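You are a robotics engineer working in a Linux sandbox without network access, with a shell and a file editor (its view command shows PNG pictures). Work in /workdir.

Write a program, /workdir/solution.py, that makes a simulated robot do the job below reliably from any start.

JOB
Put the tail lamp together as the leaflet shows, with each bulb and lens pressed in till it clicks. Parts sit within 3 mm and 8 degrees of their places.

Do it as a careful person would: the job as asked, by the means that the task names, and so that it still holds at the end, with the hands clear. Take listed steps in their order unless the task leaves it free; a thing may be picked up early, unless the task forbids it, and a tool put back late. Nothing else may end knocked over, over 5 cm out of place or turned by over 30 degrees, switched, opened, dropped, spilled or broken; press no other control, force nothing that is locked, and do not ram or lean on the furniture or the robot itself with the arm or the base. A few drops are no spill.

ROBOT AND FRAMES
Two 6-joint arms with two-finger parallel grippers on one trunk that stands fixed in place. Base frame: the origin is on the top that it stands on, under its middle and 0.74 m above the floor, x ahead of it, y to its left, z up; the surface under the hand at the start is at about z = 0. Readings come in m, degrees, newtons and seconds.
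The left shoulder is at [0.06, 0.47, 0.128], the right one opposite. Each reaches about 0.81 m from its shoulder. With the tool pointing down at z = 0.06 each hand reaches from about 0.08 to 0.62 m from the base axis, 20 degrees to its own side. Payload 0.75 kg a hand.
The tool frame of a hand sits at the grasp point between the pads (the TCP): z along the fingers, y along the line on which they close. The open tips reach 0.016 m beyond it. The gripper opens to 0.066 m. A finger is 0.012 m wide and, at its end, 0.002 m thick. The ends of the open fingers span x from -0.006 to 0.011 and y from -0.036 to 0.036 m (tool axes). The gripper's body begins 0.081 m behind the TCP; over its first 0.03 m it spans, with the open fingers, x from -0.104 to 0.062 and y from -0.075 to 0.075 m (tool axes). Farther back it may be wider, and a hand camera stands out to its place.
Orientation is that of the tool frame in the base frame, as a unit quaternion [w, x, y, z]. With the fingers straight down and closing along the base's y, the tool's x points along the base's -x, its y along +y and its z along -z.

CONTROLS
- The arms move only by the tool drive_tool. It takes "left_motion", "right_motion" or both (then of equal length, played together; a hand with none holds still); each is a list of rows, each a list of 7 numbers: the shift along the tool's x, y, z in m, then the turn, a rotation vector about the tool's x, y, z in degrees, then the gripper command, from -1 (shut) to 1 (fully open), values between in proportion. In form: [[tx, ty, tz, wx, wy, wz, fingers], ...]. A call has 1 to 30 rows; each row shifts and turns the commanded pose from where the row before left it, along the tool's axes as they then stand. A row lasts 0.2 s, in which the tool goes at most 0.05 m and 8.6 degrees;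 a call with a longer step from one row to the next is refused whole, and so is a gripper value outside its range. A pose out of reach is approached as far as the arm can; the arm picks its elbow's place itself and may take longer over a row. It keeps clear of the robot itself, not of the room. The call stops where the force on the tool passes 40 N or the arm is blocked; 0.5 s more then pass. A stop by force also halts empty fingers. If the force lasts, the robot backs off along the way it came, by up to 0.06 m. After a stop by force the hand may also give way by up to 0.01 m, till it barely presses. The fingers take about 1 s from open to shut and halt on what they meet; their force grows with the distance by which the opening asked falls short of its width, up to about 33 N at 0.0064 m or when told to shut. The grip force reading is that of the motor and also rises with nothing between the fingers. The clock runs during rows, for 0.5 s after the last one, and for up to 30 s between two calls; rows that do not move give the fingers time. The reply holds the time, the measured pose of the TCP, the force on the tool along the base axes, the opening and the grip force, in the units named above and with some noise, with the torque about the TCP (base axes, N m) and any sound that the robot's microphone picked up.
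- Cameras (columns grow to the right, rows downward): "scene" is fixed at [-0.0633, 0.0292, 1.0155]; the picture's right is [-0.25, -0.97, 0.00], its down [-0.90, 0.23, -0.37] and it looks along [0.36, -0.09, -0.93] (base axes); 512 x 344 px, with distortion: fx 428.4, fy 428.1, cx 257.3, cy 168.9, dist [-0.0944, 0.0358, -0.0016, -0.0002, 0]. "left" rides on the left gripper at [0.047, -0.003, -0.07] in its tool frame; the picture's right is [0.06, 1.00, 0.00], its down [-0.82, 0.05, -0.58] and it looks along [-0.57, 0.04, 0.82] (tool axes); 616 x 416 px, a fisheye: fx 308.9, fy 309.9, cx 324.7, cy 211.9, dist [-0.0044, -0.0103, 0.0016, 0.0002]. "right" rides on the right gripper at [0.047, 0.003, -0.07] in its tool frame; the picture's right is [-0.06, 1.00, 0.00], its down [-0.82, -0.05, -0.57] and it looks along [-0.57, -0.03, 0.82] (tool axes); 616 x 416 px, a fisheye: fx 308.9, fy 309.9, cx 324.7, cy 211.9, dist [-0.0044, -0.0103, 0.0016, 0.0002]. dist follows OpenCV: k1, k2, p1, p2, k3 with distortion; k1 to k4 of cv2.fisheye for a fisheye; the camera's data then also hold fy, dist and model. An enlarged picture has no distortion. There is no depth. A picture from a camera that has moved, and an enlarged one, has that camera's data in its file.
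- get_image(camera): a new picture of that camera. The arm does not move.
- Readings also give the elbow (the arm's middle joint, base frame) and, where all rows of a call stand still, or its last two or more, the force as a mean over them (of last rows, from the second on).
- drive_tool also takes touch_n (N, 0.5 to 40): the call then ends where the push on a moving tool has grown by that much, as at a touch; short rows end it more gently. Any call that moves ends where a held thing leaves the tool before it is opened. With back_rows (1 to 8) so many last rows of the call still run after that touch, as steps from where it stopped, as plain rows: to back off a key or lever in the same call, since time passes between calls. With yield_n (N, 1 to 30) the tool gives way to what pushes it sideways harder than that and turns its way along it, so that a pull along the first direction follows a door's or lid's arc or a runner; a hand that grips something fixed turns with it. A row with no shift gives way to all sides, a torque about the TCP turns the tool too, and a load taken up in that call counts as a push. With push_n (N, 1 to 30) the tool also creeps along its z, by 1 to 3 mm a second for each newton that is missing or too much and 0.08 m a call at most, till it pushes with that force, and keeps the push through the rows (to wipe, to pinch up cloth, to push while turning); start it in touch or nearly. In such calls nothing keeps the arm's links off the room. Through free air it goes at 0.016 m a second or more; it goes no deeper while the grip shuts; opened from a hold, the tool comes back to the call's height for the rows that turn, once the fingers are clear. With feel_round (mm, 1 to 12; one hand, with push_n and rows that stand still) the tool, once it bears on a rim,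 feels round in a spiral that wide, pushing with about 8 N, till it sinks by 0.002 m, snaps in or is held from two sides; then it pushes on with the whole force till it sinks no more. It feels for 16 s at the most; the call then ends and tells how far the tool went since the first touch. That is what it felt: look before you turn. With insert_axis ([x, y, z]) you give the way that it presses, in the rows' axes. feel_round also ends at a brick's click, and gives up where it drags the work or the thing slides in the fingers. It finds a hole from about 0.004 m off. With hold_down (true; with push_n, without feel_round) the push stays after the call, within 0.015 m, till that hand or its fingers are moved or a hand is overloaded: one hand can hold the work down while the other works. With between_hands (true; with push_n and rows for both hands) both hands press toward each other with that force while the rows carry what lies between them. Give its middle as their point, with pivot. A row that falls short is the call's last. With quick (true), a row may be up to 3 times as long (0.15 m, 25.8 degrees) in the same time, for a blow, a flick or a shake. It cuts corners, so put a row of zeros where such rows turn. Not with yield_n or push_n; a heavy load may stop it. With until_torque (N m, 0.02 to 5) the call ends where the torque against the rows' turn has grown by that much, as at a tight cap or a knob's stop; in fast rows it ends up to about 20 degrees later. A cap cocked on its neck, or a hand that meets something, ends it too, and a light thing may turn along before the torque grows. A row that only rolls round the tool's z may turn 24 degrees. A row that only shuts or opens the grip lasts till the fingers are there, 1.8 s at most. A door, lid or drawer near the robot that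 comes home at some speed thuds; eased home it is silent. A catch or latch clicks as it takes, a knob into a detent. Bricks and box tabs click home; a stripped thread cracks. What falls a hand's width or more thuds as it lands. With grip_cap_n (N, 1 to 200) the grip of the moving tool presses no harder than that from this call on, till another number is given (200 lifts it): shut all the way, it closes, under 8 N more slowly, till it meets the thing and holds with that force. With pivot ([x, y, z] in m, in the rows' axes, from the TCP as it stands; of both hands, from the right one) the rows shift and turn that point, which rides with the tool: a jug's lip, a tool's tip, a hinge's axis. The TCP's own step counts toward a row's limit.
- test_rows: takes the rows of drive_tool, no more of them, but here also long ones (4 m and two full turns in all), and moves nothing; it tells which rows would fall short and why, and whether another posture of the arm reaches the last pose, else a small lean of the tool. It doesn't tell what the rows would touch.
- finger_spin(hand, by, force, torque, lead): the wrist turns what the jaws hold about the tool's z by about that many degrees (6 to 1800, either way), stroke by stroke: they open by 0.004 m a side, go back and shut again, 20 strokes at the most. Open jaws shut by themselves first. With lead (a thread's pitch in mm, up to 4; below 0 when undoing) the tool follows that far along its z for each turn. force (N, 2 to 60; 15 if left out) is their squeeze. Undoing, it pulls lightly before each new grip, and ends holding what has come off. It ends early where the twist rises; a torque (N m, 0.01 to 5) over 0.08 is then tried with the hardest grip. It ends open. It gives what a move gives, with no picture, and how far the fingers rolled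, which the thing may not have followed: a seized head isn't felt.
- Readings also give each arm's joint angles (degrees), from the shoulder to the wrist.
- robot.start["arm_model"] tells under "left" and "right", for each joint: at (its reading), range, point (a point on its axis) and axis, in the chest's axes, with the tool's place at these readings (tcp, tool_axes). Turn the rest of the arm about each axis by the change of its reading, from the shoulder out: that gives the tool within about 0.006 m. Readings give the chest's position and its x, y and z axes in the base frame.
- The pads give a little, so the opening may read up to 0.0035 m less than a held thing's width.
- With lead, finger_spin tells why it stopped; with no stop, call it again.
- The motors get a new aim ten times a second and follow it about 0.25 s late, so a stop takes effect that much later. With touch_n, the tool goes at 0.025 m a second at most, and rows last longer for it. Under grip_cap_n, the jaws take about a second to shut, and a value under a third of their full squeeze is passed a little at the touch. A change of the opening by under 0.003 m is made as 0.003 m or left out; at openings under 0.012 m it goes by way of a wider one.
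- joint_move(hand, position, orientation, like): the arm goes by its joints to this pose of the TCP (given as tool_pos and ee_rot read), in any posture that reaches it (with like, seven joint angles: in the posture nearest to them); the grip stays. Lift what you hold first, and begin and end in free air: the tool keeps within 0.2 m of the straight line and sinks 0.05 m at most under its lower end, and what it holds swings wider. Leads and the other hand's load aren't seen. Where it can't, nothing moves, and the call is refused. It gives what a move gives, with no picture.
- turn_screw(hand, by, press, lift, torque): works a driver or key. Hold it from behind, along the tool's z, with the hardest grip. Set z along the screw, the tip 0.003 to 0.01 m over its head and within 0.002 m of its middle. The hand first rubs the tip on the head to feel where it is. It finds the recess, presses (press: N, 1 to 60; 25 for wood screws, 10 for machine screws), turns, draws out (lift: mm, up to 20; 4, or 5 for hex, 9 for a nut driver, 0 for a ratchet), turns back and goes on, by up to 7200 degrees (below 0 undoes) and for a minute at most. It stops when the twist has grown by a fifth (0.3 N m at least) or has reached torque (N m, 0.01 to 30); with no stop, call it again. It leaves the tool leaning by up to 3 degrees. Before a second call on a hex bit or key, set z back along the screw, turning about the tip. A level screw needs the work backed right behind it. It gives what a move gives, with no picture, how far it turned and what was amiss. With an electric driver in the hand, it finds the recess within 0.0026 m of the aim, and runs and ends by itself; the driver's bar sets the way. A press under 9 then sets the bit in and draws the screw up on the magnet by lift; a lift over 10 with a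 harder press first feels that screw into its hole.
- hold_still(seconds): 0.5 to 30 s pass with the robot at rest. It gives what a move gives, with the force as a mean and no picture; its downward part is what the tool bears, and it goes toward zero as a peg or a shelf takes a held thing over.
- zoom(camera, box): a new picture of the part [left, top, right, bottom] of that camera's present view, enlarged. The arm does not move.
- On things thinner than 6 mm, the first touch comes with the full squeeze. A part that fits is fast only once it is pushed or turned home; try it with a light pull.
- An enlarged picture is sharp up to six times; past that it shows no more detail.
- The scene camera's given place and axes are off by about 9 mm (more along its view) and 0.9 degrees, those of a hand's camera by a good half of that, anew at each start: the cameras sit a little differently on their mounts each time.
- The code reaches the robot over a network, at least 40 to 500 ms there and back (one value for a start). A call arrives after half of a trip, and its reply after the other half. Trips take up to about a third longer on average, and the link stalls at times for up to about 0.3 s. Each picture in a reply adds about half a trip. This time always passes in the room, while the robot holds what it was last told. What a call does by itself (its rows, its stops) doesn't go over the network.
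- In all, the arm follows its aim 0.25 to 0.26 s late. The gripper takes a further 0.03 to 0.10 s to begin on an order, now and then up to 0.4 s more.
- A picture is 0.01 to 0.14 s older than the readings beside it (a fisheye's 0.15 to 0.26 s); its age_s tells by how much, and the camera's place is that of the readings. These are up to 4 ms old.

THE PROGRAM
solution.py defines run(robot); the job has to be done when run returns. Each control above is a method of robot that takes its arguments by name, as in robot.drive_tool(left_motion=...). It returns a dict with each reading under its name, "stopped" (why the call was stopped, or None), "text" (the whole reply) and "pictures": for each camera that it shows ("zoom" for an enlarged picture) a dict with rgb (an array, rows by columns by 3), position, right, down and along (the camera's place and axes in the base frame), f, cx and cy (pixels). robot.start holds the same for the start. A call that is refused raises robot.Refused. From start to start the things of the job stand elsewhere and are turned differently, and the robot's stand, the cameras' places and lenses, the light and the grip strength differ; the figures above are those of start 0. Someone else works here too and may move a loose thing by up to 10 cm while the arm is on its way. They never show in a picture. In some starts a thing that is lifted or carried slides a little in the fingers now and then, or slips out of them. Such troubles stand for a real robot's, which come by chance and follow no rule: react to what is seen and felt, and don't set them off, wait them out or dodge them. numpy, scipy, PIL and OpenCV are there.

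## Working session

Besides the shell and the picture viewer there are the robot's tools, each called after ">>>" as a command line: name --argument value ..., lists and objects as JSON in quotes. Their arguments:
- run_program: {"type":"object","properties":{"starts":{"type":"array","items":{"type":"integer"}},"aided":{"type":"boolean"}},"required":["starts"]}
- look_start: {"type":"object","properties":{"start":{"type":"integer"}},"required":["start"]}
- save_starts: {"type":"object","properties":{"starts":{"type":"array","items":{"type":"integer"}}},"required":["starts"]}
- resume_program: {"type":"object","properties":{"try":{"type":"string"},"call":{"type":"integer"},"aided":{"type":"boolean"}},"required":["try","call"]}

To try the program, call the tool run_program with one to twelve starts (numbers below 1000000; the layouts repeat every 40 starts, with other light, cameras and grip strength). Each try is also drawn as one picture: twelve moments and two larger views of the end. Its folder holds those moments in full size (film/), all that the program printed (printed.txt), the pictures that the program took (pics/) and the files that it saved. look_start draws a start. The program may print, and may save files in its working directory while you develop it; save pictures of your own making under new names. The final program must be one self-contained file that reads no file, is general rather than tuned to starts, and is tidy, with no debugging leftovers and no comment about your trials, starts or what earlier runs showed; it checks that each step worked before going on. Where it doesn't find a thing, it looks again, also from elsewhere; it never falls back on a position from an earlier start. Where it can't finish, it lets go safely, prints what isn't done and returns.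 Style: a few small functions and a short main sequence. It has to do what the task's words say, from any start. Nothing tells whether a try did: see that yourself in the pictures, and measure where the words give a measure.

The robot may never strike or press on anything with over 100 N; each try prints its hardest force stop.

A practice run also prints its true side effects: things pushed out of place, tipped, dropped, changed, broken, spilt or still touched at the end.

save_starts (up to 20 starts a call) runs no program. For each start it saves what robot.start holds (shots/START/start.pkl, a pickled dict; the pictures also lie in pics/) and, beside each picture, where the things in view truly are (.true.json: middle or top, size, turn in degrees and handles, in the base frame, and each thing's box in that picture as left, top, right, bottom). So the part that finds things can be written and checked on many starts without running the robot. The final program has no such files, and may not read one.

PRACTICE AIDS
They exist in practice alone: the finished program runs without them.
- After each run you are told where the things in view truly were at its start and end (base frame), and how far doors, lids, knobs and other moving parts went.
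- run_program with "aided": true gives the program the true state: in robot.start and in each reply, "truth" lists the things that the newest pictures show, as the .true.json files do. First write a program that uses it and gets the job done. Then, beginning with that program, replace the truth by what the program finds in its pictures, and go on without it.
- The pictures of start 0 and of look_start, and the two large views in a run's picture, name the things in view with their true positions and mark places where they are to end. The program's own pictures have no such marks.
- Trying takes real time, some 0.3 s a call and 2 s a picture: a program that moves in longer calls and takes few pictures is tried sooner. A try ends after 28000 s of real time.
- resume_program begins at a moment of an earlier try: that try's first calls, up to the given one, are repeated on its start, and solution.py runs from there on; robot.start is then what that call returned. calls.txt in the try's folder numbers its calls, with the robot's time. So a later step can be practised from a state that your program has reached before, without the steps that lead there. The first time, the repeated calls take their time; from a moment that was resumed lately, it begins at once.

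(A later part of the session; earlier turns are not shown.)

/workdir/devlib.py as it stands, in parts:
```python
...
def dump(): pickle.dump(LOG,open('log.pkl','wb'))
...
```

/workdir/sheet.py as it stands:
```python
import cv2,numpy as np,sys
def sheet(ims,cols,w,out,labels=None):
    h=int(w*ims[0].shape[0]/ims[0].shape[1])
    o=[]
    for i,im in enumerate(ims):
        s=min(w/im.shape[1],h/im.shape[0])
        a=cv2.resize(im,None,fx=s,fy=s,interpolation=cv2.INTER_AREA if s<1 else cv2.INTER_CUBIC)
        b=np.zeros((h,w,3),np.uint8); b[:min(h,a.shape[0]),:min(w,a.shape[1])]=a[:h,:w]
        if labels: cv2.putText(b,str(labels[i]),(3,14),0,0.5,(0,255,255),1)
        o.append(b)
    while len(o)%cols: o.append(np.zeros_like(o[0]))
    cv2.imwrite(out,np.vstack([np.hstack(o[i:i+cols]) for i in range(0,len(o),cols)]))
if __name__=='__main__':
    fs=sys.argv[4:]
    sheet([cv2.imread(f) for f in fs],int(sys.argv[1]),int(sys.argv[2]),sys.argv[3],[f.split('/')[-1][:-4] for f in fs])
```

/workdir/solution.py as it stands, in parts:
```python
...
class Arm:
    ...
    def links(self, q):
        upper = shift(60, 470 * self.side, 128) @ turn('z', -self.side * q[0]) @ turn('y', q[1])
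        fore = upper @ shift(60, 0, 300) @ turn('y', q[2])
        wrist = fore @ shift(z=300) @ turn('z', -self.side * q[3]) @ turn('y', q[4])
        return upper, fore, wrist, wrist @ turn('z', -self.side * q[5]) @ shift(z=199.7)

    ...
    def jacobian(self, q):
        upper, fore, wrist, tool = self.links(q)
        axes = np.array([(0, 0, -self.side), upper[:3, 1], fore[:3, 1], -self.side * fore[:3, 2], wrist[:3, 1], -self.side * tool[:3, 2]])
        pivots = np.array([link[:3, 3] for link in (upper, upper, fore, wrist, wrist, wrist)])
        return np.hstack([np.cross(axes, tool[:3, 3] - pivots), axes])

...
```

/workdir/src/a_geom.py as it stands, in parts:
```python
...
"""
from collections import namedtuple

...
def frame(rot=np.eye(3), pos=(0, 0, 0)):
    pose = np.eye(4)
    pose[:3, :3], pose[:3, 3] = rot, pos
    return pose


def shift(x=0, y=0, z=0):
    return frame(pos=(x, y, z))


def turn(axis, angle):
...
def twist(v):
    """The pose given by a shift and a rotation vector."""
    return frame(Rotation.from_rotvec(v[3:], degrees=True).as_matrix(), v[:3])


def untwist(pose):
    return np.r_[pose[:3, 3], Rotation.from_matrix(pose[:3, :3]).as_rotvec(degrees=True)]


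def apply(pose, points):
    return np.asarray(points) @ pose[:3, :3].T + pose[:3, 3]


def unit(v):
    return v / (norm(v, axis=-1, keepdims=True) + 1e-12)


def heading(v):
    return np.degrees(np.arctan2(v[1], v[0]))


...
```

```bash
cd /workdir && cat > src/b_vision.py <<'E'


# ---------------------------------------------------------------- matching shapes to pictures

# Brightness and warmth (red less blue) of the materials that always look the same.
LOOKS = {'table': (0, 0), 'wood': (0, 1), 'wall': (-1, -0.2), 'floor': (0.5, 0), 'finger': (-2, 0), 'paper': (2, 0),
         'amber': (0, 3), 'amber top': (0, 3), 'red': (0, 3), 'red top': (0, 3)}


class Shape:
    """A union of convex solids, each given as a material and its corners, with points along their edges."""

    def __init__(self, solids, spacing=3):
        self.materials = np.array([material for material, _ in solids])
        self.corners = np.vstack([corners for _, corners in solids]).astype(float)
        self.planes, ends, shares, first = [], [], [], 0
        for _, corners in solids:
            hull = ConvexHull(corners)
            self.planes.append(np.unique(hull.equations.round(5), axis=0))
            for face, side in np.argwhere(hull.neighbors > np.arange(hull.nsimplex)[:, None]):
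                if hull.equations[face, :3] @ hull.equations[hull.neighbors[face, side], :3] < 0.999:
                    a, b = np.delete(hull.simplices[face], side) + first
                    count = max(1, round(norm(self.corners[a] - self.corners[b]) / spacing))
                    ends += [(a, b)] * count
                    shares += list((np.arange(count) + 0.5) / count)
            first += len(corners)
        self.ends, self.shares = np.array(ends), np.array(shares)[:, None]
        start, end = self.corners[self.ends.T]
        self.points, self.tangents = start + (end - start) * self.shares, unit(end - start)
        self.middle = (self.corners.min(0) + self.corners.max(0)) / 2
        self.radius = norm(self.corners - self.middle, axis=1).max()


def cast(bodies, eye, rays):
    """The distance and the material that each ray meets first; bodies are pairs of a shape and a pose."""
    depth, material = np.full(len(rays), np.inf), np.full(len(rays), 'table', 'U12')
    for shape, pose in bodies:
        origin, local = apply(inv(pose), eye), (rays @ pose[:3, :3]).T
        for planes, name in zip(shape.planes, shape.materials):
            slope = planes[:, :3] @ local + 1e-12
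            reach = -(planes @ np.r_[origin, 1])[:, None] / slope
            near, far = np.where(slope < 0, reach, -np.inf).max(0), np.where(slope < 0, np.inf, reach).min(0)
            hit = (near < far) & (far > 0) & (near < depth)
            depth[hit], material[hit] = near[hit], name
    return depth, material


def given_pose(picture):
    u, _, vt = np.linalg.svd(np.array([picture['right'], picture['down'], picture['along']]).T)
    return frame(u @ vt, np.array(picture['position']) * 1000)


class View:
    """A picture and the pose of its camera."""

    def __init__(self, picture, pose):
        self.pose, self.rgb = pose, np.asarray(picture['rgb'], np.float32)
        self.focal = np.array([picture['f'], picture.get('fy', picture['f'])])
        self.centre = np.array([picture['cx'], picture['cy']]) - 0.5
        self.fisheye, self.dist = picture.get('model') == 'fisheye', picture.get('dist') or [0] * 5
        self.size = np.array(self.rgb.shape[1::-1])

    @property
    def eye(self):
        return self.pose[:3, 3]

    def project(self, points):
        local = apply(inv(self.pose), points)
        flat, depth = local[..., :2], local[..., 2:]
        if self.fisheye:
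            angle = np.arctan2(norm(flat, axis=-1, keepdims=True), depth)
            flat = unit(flat) * angle * np.polyval([*self.dist[::-1], 1], angle ** 2)
        else:
            k1, k2, p1, p2, k3 = self.dist
            flat = flat / np.maximum(depth, 0.01)
            square = np.minimum((flat ** 2).sum(-1, keepdims=True), 2)
            flat = flat * (np.polyval([k3, k2, k1, 1], square) + 2 * flat @ [[p2], [p1]]) + square * [p2, p1]
        return flat * self.focal + self.centre

    def shows(self, points):
        pixels = self.project(points)
        return ((pixels > 3) & (pixels < self.size - 4)).all(-1) & (unit(points - self.eye) @ self.pose[:3, 2] > 0.5)

    def scale(self, point):
        """Pixels to the mm at a point."""
        return norm(self.project(point + self.pose[:3, 0]) - self.project(point))

    def tones(self, pixels, blur):
        """Brightness, warmth and a level to measure contrast by, at these pixels."""
        rgb = cv2.GaussianBlur(128 * (self.rgb / 128) ** 1.5, (0, 0), blur)
        rgb = cv2.remap(rgb, pixels.astype(np.float32), None, cv2.INTER_CUBIC, borderMode=cv2.BORDER_REPLICATE)
        grey = rgb.mean(-1)
        return np.stack([grey, 2 * (rgb[..., 0] - rgb[..., 2])], -1), grey + 25


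def outline(view, shape, pose, others=()):
    """The edge points that show between two materials: indices, sideways directions and the change of look."""
    points = apply(pose, shape.points)
    index = np.flatnonzero(view.shows(points))
    sight = points[index] - view.eye
    depth = norm(sight, axis=1)
    side = unit(np.cross(sight, shape.tangents[index] @ pose[:3, :3].T))
    (near_a, a), (near_b, b) = (cast([(shape, pose), *others], view.eye, unit(sight + side * s)) for s in (0.1, -0.1))
    keep = (a != b) & (np.minimum(near_a, near_b) > depth - 1.5)
    look_a, look_b = (np.array([LOOKS.get(m, (np.nan, np.nan)) for m in names[keep]]).reshape(-1, 2) for names in (a, b))
    return index[keep], side[keep], np.nan_to_num(unit(look_a - look_b))


Match = namedtuple('Match', 'index goal normal weight')


def match(view, shape, pose, others, reach):
    """Looks for the picture's edge within reach of each outline point; normals are scaled to give mm."""
    index, side, change = outline(view, shape, pose, others)
    if not len(index):
        return Match(index, side[:, :2], side[:, :2], np.zeros(0))
    points, scale = apply(pose, shape.points[index]), view.scale(apply(pose, shape.middle))
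    pixels = view.project(points)
    normal = unit(view.project(points + shape.tangents[index] @ pose[:3, :3].T * 0.1) - pixels)[:, ::-1] * (1, -1)
    normal *= np.sign(((view.project(points + side) - pixels) * normal).sum(1))[:, None]
    reach = max(2, reach * scale)
    blur = max(0.7, reach / 6)
    steps = np.arange(-14, 15) * reach / 12
    tones, level = view.tones(pixels[:, None] + normal[:, None] * steps[:, None], blur)
    slope = np.gradient(tones, steps, axis=1) / level.mean(1)[:, None, None] * np.hypot(blur, 1) * 2.5
    edge = np.where(change.any(1)[:, None], (slope * change[:, None]).sum(2), norm(slope, axis=2))
    before, here, after = edge[:, :-2], edge[:, 1:-1], edge[:, 2:]
    peaks = np.where((here >= before) & (here > after) & (here > 0.03), here, 0)
    best = np.arange(len(index)), (np.sqrt(peaks) * np.exp(-0.5 * (steps[1:-1] / reach) ** 2)).argmax(1)
    fine = 0.5 * (before - after)[best] / np.minimum((before - 2 * here + after)[best], -1e-9)
    offset = steps[1:-1][best[1]] + fine.clip(-1, 1) * reach / 12
    return Match(index, pixels + normal * offset[:, None], normal / scale, np.minimum(peaks[best] / 0.15, 1))


def misfits(views, matches, shape, pose):
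    return np.concatenate([((view.project(apply(pose, shape.points[m.index])) - m.goal) * m.normal).sum(1)
                           for view, m in zip(views, matches)])


Fit = namedtuple('Fit', 'pose quality')


def fit(views, shape, pose, slack, others=(), reaches=(4, 2.5, 1.5, 1, 0.7), axes=None):
    """Moves a shape till its outline lies on the pictures' edges; quality is the share of the outline that does.

    Slack is how far it may be expected to shift along and turn about the given axes.
    """
    axes = pose @ shift(*shape.middle) if axes is None else axes

    def moved(v):
        return axes @ twist(v * slack) @ inv(axes) @ pose

    v = np.zeros(6)
    for reach in reaches:
        matches = [match(view, shape, moved(v), others, reach) for view in views]
        weight = np.concatenate([m.weight * min(1, 60 / (1 + len(m.index))) for m in matches])
        if len(weight) < 12:
            return Fit(pose, 0)
        for _ in range(4):
            error = misfits(views, matches, shape, moved(v))
            slope = np.array([misfits(views, matches, shape, moved(v + e)) - error for e in np.eye(6) * 1e-5]) * 1e5
            pull = slope * weight / (1 + (error / (0.4 * reach)) ** 2) ** 2 / (0.4 * reach) ** 2
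            v -= np.linalg.solve(pull @ slope.T + np.eye(6), pull @ error + v)
    return Fit(moved(v), np.mean((abs(error) < 0.4 * reach) & (weight > 0)))


def search(view, shape, poses, span, cell):
    """Slides each of the poses over the table by up to span; gives the best places as Fits, the best first."""
    middle = apply(poses[0], shape.middle)
    inner, outer = round(span / cell), round(2 * shape.radius / cell)
    axis = np.arange(-inner - outer, inner + outer + 1) * cell
    ground = middle + np.stack(np.broadcast_arrays(axis[:, None], axis, 0), -1)
    tones, level = view.tones(view.project(ground), max(0.7, 0.8 * cell * view.scale(middle)))
    slope = np.stack(np.gradient(tones, axis=(0, 1)), -1) * (3 * view.shows(ground) / level)[..., None, None].astype('f')

    @cache
    def response(angle, *change):
        across, along = (slope @ turn('z', angle)[:2, k].astype('f') for k in (0, 1))
        edge = across @ np.float32(change) if any(change) else norm(across, axis=2)
        return np.clip((edge - 0.7 * norm(along, axis=2)) / 0.25, -0.4, 1)

    def flattened(points):
        return (view.eye + (points - view.eye) * (middle[2] - view.eye[2]) / (points - view.eye)[:, 2:] - middle)[:, :2]

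    scores = np.zeros((len(poses), 2 * inner + 1, 2 * inner + 1), 'f')
    for score, pose in zip(scores, poses):
        index, side, change = outline(view, shape, pose)
        points = apply(pose, shape.points[index])
        spots = flattened(points)
        normal = (flattened(points + shape.tangents[index] @ pose[:3, :3].T) - spots)[:, ::-1] * (1, -1)
        normal *= np.sign(((flattened(points + side) - spots) * normal).sum(1))[:, None]
        chosen = range(0, len(index), len(index) // 120 + 1)
        for k in chosen:
            i, j = np.clip(np.round(spots[k] / cell).astype(int) + outer, 0, 2 * outer)
            window = response(round(heading(normal[k]) / 15) * 15, *change[k].round(1))
            score += window[i:i + len(score), j:j + len(score)] / max(len(chosen), 20)
    top = scores.max(0)
    peaks = np.argwhere(top == cv2.dilate(top, np.ones((9, 9))))
    found = [Fit(shift(*(p - inner) * cell) @ poses[scores[:, p[0], p[1]].argmax()], top[p[0], p[1]]) for p in peaks]
    return sorted(found, key=lambda f: -f.quality)[:8]
E
sed -i 's/^from collections import namedtuple/from collections import namedtuple\nfrom functools import cache/' src/a_geom.py
cat > dev.py <<'E'
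import glob,json,pickle,os,sys,time
import numpy as np,cv2
from sheet import sheet
def load(*parts):
    ns={}
    for p in parts:
        f=glob.glob(f'/workdir/src/{p}*.py')[0]; exec(compile(open(f).read(),f,'exec'),ns)
    return ns
globals().update(NS:=load(*os.environ.get('PARTS','a b').split()))
np.set_printoptions(precision=2,suppress=True,linewidth=170)
def pic(path):
    p=json.load(open(path[:-4]+'.json')); p['rgb']=cv2.imread(path)[...,2::-1].copy(); return p
def draw(view,shape,pose,others=(),img=None,scale=1,col=(0,255,0),gamma=.75):
    if img is None: img=cv2.resize((255*(view.rgb[...,::-1]/255)**gamma).astype(np.uint8),None,fx=scale,fy=scale,interpolation=cv2.INTER_CUBIC)
    i,s,c=outline(view,shape,pose,others)
    for p,k in zip(view.project(apply(pose,shape.points[i])),c): cv2.circle(img,tuple((((p+.5)*scale-.5)*8).round().astype(int)),8,col if k.any() else (255,0,255),-1,cv2.LINE_AA,3)
    return img
def bundle(fn,P,free,groups,rounds,spacing=3,prior=3.):
    """groups: dicts(views=[..], args=[..] per view, pose, prior, slack, others); one pose for each group"""
    for reach in rounds:
        cacheS={}
        def S(arg):
            if arg not in cacheS:
                M=Shape(fn(P,*arg),spacing); V=lambda p:np.vstack([c for _,c in fn(p,*arg)]).astype(float)
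                smp=lambda c:c[M.ends[:,0]]*(1-M.shares)+c[M.ends[:,1]]*M.shares
                cacheS[arg]=M,[(smp(V({**P,k:P[k]+.01}))-M.points)/.01 for k in free]
            return cacheS[arg]
        A=np.eye(len(free))/prior**2;b=np.zeros(len(free));qs=[];rs=[];back=[]
        for g in groups:
            args=g.get('args',[()]*len(g['views'])); sl=np.array(g['slack'],float); g.setdefault('v',np.zeros(6)); v=g['v']
            ax=g.get('axes',g['prior']); mv=lambda v:ax@twist(v*sl)@inv(ax)@g['prior']
            oth=g.get('others',[()]*len(args))
            ms=[match(w,S(a)[0],mv(v),o,reach) for w,a,o in zip(g['views'],args,oth)]
            res=lambda T,k=None:np.concatenate([((w.project(apply(T,S(a)[0].points[m.index]+(0 if k is None else S(a)[1][k][m.index]*.01)))-m.goal)*m.normal).sum(1) for w,a,m in zip(g['views'],args,ms)])
            wt=np.concatenate([m.weight*min(1,60/(1+len(m.index))) for m in ms])
            for _ in range(3):
                r=res(mv(v)); J=np.array([res(mv(v+e))-r for e in np.eye(6)*1e-5]).T*1e5; k=wt/(1+(r/(.4*reach))**2)**2/(.4*reach)**2
                H=J.T@(J*k[:,None])+np.eye(6); v-=np.linalg.solve(H,J.T@(k*r)+v)
            r=res(mv(v)); g['pose']=mv(v); g['q']=np.mean((abs(r)<.4*reach)&(wt>0)); qs.append(g['q']); rs.append(np.median(abs(r[wt>0])))
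            if not free: continue
            K=np.array([res(mv(v),i)-r for i in range(len(free))]).T/.01; Hk=J.T@(K*k[:,None])
            A+=K.T@(K*k[:,None])-Hk.T@np.linalg.solve(H,Hk); b+=K.T@(k*r)-Hk.T@np.linalg.solve(H,J.T@(k*r)+v); back.append((v,np.linalg.solve(H,Hk)))
        dx=-np.linalg.solve(A,b) if free else []
        for v,B in back: v-=B@dx
        for k,x in zip(free,dx): P[k]=round(float(P[k]+x),3)
    print(reach,'q',round(np.mean(qs),3),'res',round(np.median(rs),3),' '.join(f'{k}={P[k]:.2f}({s:.2f})' for k,s in zip(free,np.sqrt(np.diag(np.linalg.inv(A))))),flush=True)
    return P
E
cat > t9.py <<'E'
from dev import *
P=dict(xa=6,xb=-6,t0=2,zt=16,xa1=20,xb1=-20,t1=14,g0=66,g1=23,yi=0)
def fingers(p,g):
    y=p[g]/2
    return [('finger',[(x,s*(y+t),p['zt']) for x in (p['xa'],p['xb']) for t in (0,p['t0'])]+[(x,s*(y+t),-28) for x in (p['xa1'],p['xb1']) for t in (p['yi'],p['t1'])]) for s in (-1,1)]
G=[]
from scipy.spatial.transform import Rotation
for s in range(12):
    fs=sorted(glob.glob(f'runs/009_start{s}/pics/*zoom.png')); St=pickle.load(open(f'shots/{s}/start.pkl','rb'))
    for i,h in enumerate(('left','right')):
        w,*xyz=St[h+'_ee_rot']; M=inv(frame(Rotation.from_quat([*xyz,w]).as_matrix(),np.array(St[h+'_tool_pos'])*1000))@given_pose(St['pictures'][h])
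        G.append(dict(views=[View(pic(fs[i]),M),View(pic(fs[i+2]),M)],args=[('g0',),('g1',)],prior=np.eye(4),axes=M,slack=(3,3,3,.3,.3,.3)))
print(np.array([untwist(g['axes']) for g in G]).std(0),np.array([g['axes'][:3,3] for g in G[::2]]).mean(0))
ims=[draw(G[k]['views'][j],Shape(fingers(P,g),1.5),np.eye(4)) for k in (0,3,4) for j,g in enumerate(('g0','g1'))]
sheet(ims,3,500,'v/a.png')
pickle.dump([{k:v for k,v in g.items() if k!='views'} for g in G],open('/tmp/g.pkl','wb'))
E
python3 t9.py
```

```text
[0.7  2.92 0.95 0.6  1.01 3.32] [ 47.2   -2.72 -69.68]
```

View /workdir/v/a.png

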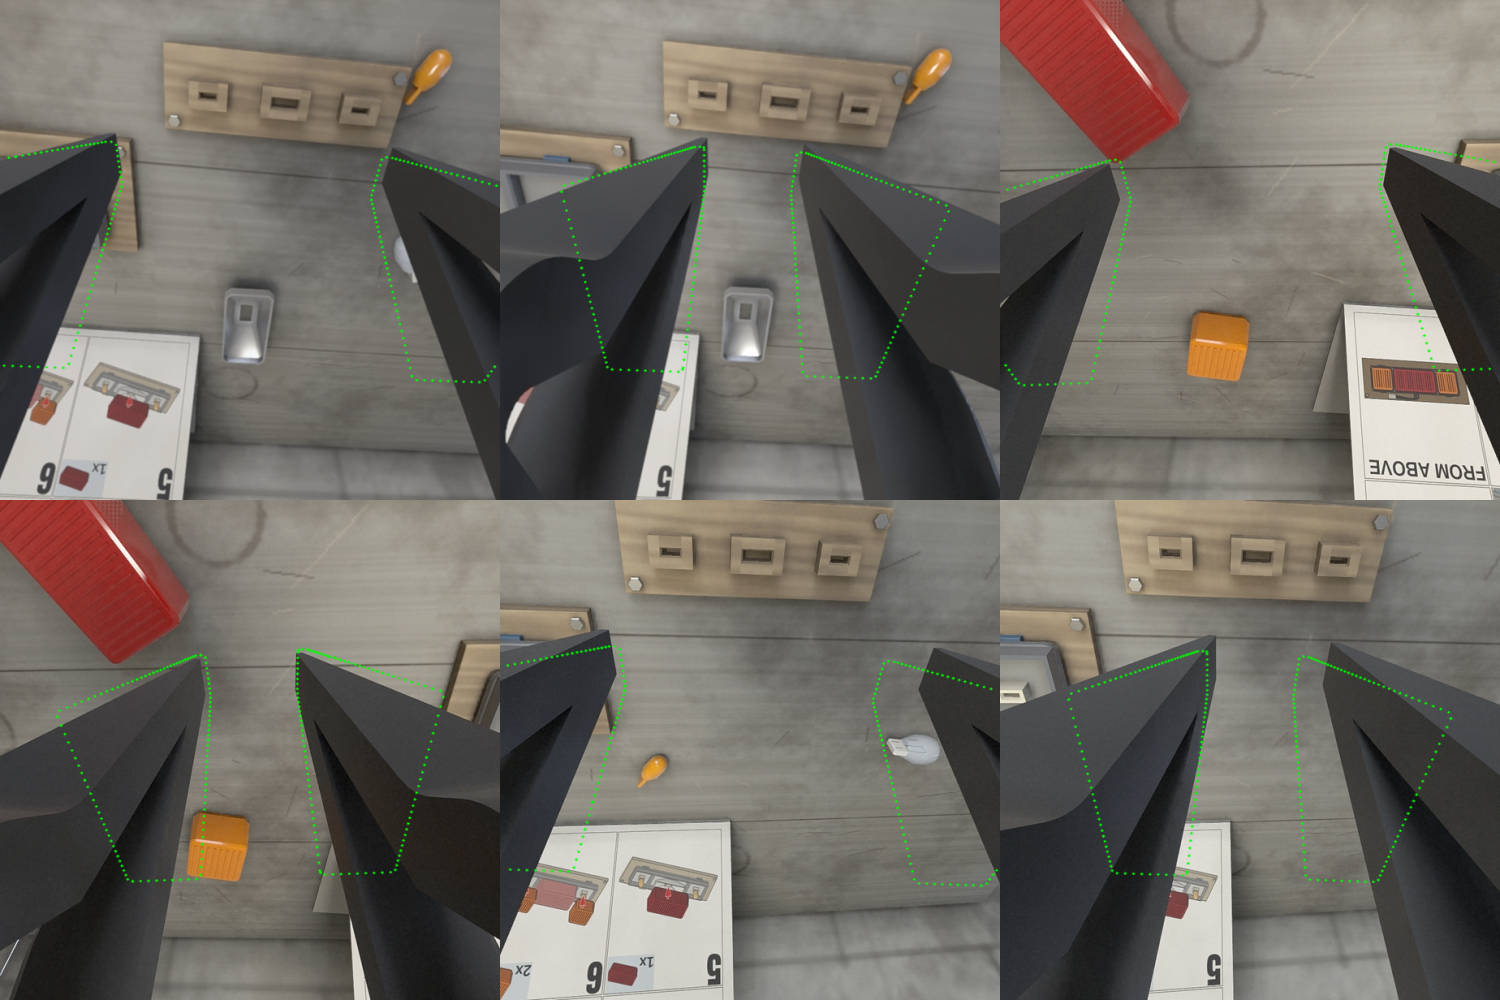

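```bash
cd /workdir && python3 - <<'E'
s=open('t9.py').read()
s=s.replace("xa1=20,xb1=-20,t1=14","xa1=25,xb1=-15,t1=20,t2=20").replace("(x,s*(y+t),-28) for x in (p['xa1'],p['xb1']) for t in (p['yi'],p['t1'])]","(x,s*(y+t),-62) for x in (p['xa1'],p['xb1']) for t in (p['yi'],p['t1'])]")
s=s[:s.index('print(np.array')]+"""
bundle(fingers,P,[],G,(10,6),1.5)
bundle(fingers,P,['xa1','xb1','t1'],G,(5,4,3,2),1.5,prior=10)
bundle(fingers,P,['xa1','xb1','t1','t0','g0','g1','xa','yi'],G,(2,1.5,1,.7,.5,.5),1.5)
V=np.array([g['v']*g['slack'] for g in G]); print(V.mean(0),V.std(0),[round(g['q'],2) for g in G])
ims=[draw(G[k]['views'][j],Shape(fingers(P,g),1.5),G[k]['pose']) for k in (0,4) for j,g in enumerate(('g0','g1'))]
sheet(ims,4,480,'v/a.png')
"""
open('t9.py','w').write(s)
E
time python3 t9.py
```

```text
6 q 0.898 res 0.627 
2 q 0.796 res 0.191 xa1=21.28(0.88) xb1=-16.61(0.26) t1=36.44(1.79)
0.5 q 0.754 res 0.048 xa1=21.10(0.27) xb1=-22.88(0.24) t1=33.28(0.57) t0=1.47(0.13) g0=66.65(0.40) g1=23.45(0.15) xa=4.18(0.10) yi=2.08(0.10)
[-0.24 -2.55 -0.7   0.04 -0.01 -0.07] [2.32 2.34 6.33 0.23 0.27 0.21] [np.float64(0.76), np.float64(0.77), np.float64(0.76), np.float64(0.79), np.float64(0.49), np.float64(0.79), np.float64(0.74), np.float64(0.74), np.float64(0.8), np.float64(0.75), np.float64(0.82), np.float64(0.82), np.float64(0.76), np.float64(0.81), np.float64(0.77), np.float64(0.78), np.float64(0.8), np.float64(0.83), np.float64(0.73), np.float64(0.69), np.float64(0.65), np.float64(0.72), np.float64(0.79), np.float64(0.73)]
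real	0m9.967s
user	0m8.648s
sys	0m1.300s
```

View /workdir/v/a.png

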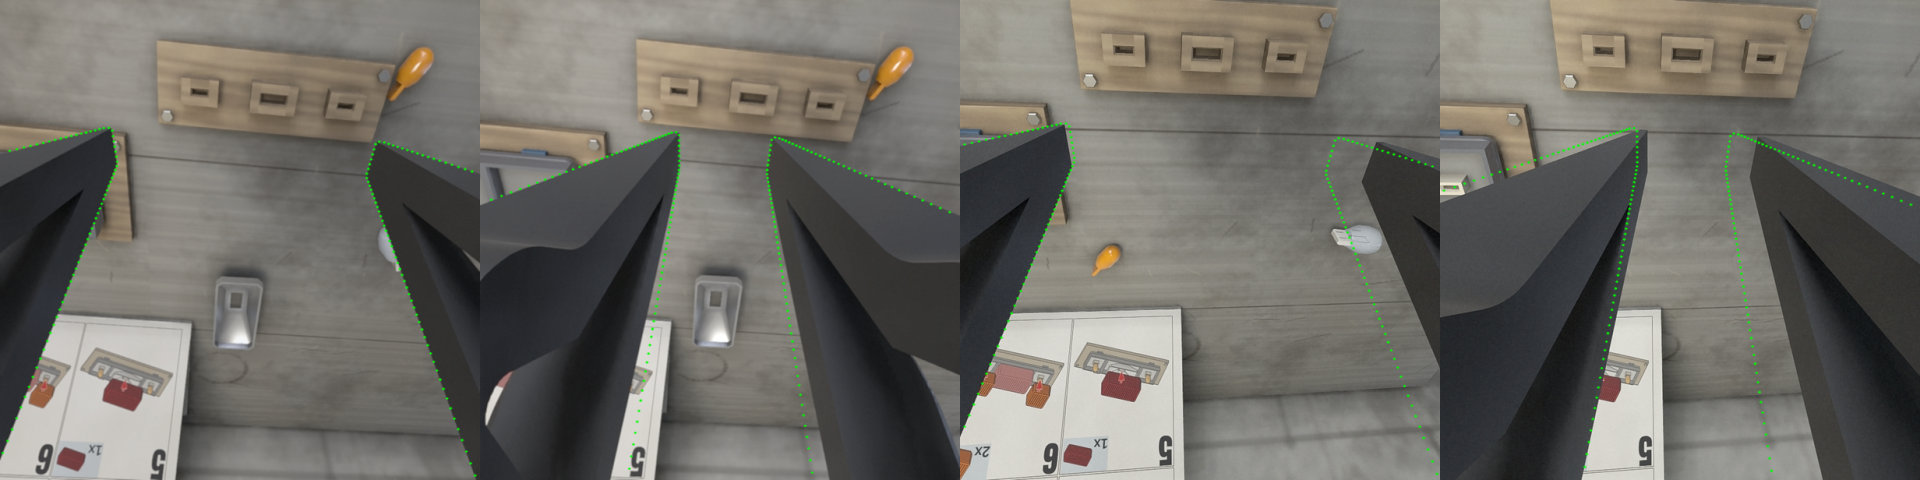

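```bash
cd /workdir && python3 - <<'E'
s=open('t9.py').read()
s=s.replace("slack=(3,3,3,.3,.3,.3)","slack=(2.5,2.5,6,.3,.3,.3)")
s=s[:s.index('bundle(fingers,P,[]')]+"""
P.update(xa=6,xa1=22,xb1=-20,t1=33,yi=5,t0=1.6)
def init():
  for g in G:
    M=Shape(fingers(P,'g0'),1.5)
    F=max((fit(g['views'][:1],M,g['axes']@shift(x,0,z)@inv(g['axes']),g['slack'],reaches=(8,4,2,1,.5),axes=g['axes']) for z in(-8,0,8) for x in (-3,3)),key=lambda f:f.quality)
    g['v']=untwist(inv(g['axes'])@F.pose@g['axes'])/g['slack']
init()
bundle(fingers,P,['xa1','xb1','t1','yi','g1'],G,(4,3,3,2,2,2),1.5,prior=10)
init()
bundle(fingers,P,['xa1','xb1','t1','t0','g0','g1','xa','xb','yi'],G,(2,1.5,1,1,.7,.5,.5,.5),1.5)
V=np.array([g['v']*g['slack'] for g in G]); print(V.mean(0),V.std(0),np.array([g['q'] for g in G]),V[:,2])
ims=[draw(G[k]['views'][j],Shape(fingers(P,g),1.5),G[k]['pose']) for k in (0,4) for j,g in enumerate(('g0','g1'))]
sheet(ims,4,480,'v/a.png')
"""
open('t9.py','w').write(s)
E
time python3 t9.py
```

```text
2 q 0.978 res 0.121 xa1=19.91(0.91) xb1=-31.92(0.68) t1=38.97(1.88) yi=7.68(0.27) g1=23.25(0.13)
0.5 q 0.969 res 0.046 xa1=22.26(0.60) xb1=-31.21(0.59) t1=37.13(0.52) t0=1.68(0.13) g0=65.47(0.78) g1=22.81(0.27) xa=7.08(0.57) xb=-2.91(0.57) yi=7.95(0.08)
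[-0.2   0.2  -1.18  0.    0.05 -0.07] [2.79 2.37 7.3  0.19 0.2  0.24] [0.96 0.93 0.98 0.98 0.98 0.94 0.98 0.94 0.92 0.99 0.98 0.95 0.98 0.99 0.97 0.97 0.97 0.99 0.97 0.97 0.97 0.98 0.97 0.98] [ -3.07  -2.63   1.82  -4.55 -17.15  -1.37 -15.86  -9.55  -4.29   1.39   5.15   6.38  -3.1    1.22   7.15  -0.75  -4.58  -0.77  -9.75   5.12   7.76  16.5   -0.4   -2.89]
real	0m31.710s
user	0m27.539s
sys	0m3.519s
```

View /workdir/v/a.png

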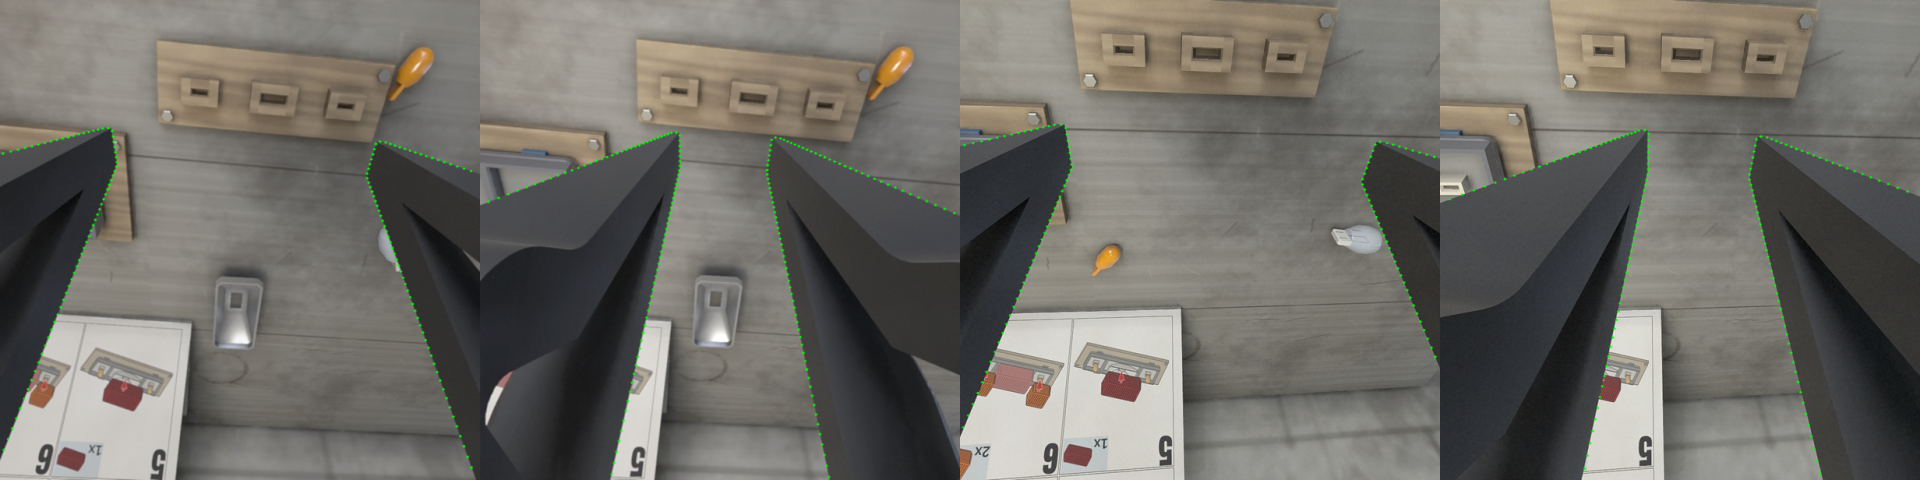

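```bash
cd /workdir && cat > t8.py <<'E'
import pickle,numpy as np
import solution as S
np.set_printoptions(precision=2,suppress=True,linewidth=170)
class R: start=pickle.load(open('shots/0/start.pkl','rb'))
A={n:S.Arm(R,n) for n in ('left','right')}
D=[]
for s in range(12):
  L=[r for r in pickle.load(open(f'runs/009_start{s}/rec.pkl','rb')) if r[0]=='sag']
  for i in range(0,len(L),4):
    if max(abs(r[3]-r[2]).max() for r in L[i:i+4])>1.9: break
    D+=[(s,*r[1:]) for r in L[i:i+4]]
print(len(D))
def feats(a,q):
    up,fo,wr,tool=a.links(q); J=a.jacobian(q); F=[]
    g=np.array([0,0,-1.])
    F.append(J[:,:3]@g/1000)
    for k in (0,2): F.append(J[:,3:]@np.cross(tool[:3,k],g))
    return np.array(F).T
E=np.array([d[3]-d[2] for d in D]); sg=np.array([d[4] for d in D]); X=np.array([feats(A[d[1]],d[2]) for d in D])
for j in range(6):
    M=np.hstack([X[:,j],sg[:,j:j+1]]); 
    c=np.linalg.lstsq(M.T@M+1e-3*np.eye(M.shape[1]),M.T@E[:,j],rcond=None)[0]; r=E[:,j]-M@c
    print(j,c,'rms',r.std().round(3),'raw',E[:,j].std().round(2),'mean',E[:,j].mean().round(2))
    E[:,j]=r
P=np.array([A[d[1]].jacobian(d[2]).T@e for d,e in zip(D,E)]); print('tcp',P[:,:3].std(0)*np.pi/180,P[:,3:].std(0))
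E
python3 t8.py
```

```text
36
0 [ 0.    0.    0.   -0.24] rms 0.232 raw 0.33 mean 0.07
1 [ 1.64 -0.14 -0.32 -0.36] rms 0.223 raw 0.45 mean 0.5
2 [ 2.31  0.12 -0.16 -0.41] rms 0.236 raw 0.48 mean 0.62
3 [ 0.01 -0.03  0.06 -0.12] rms 0.163 raw 0.2 mean -0.02
4 [ 0.11 -0.08  0.57 -0.04] rms 0.277 raw 0.28 mean -0.15
5 [ 0.   -0.   -0.   -0.32] rms 0.338 raw 0.47 mean -0.04
tcp [1.14 1.17 0.9 ] [0.2  0.18 0.54]
```

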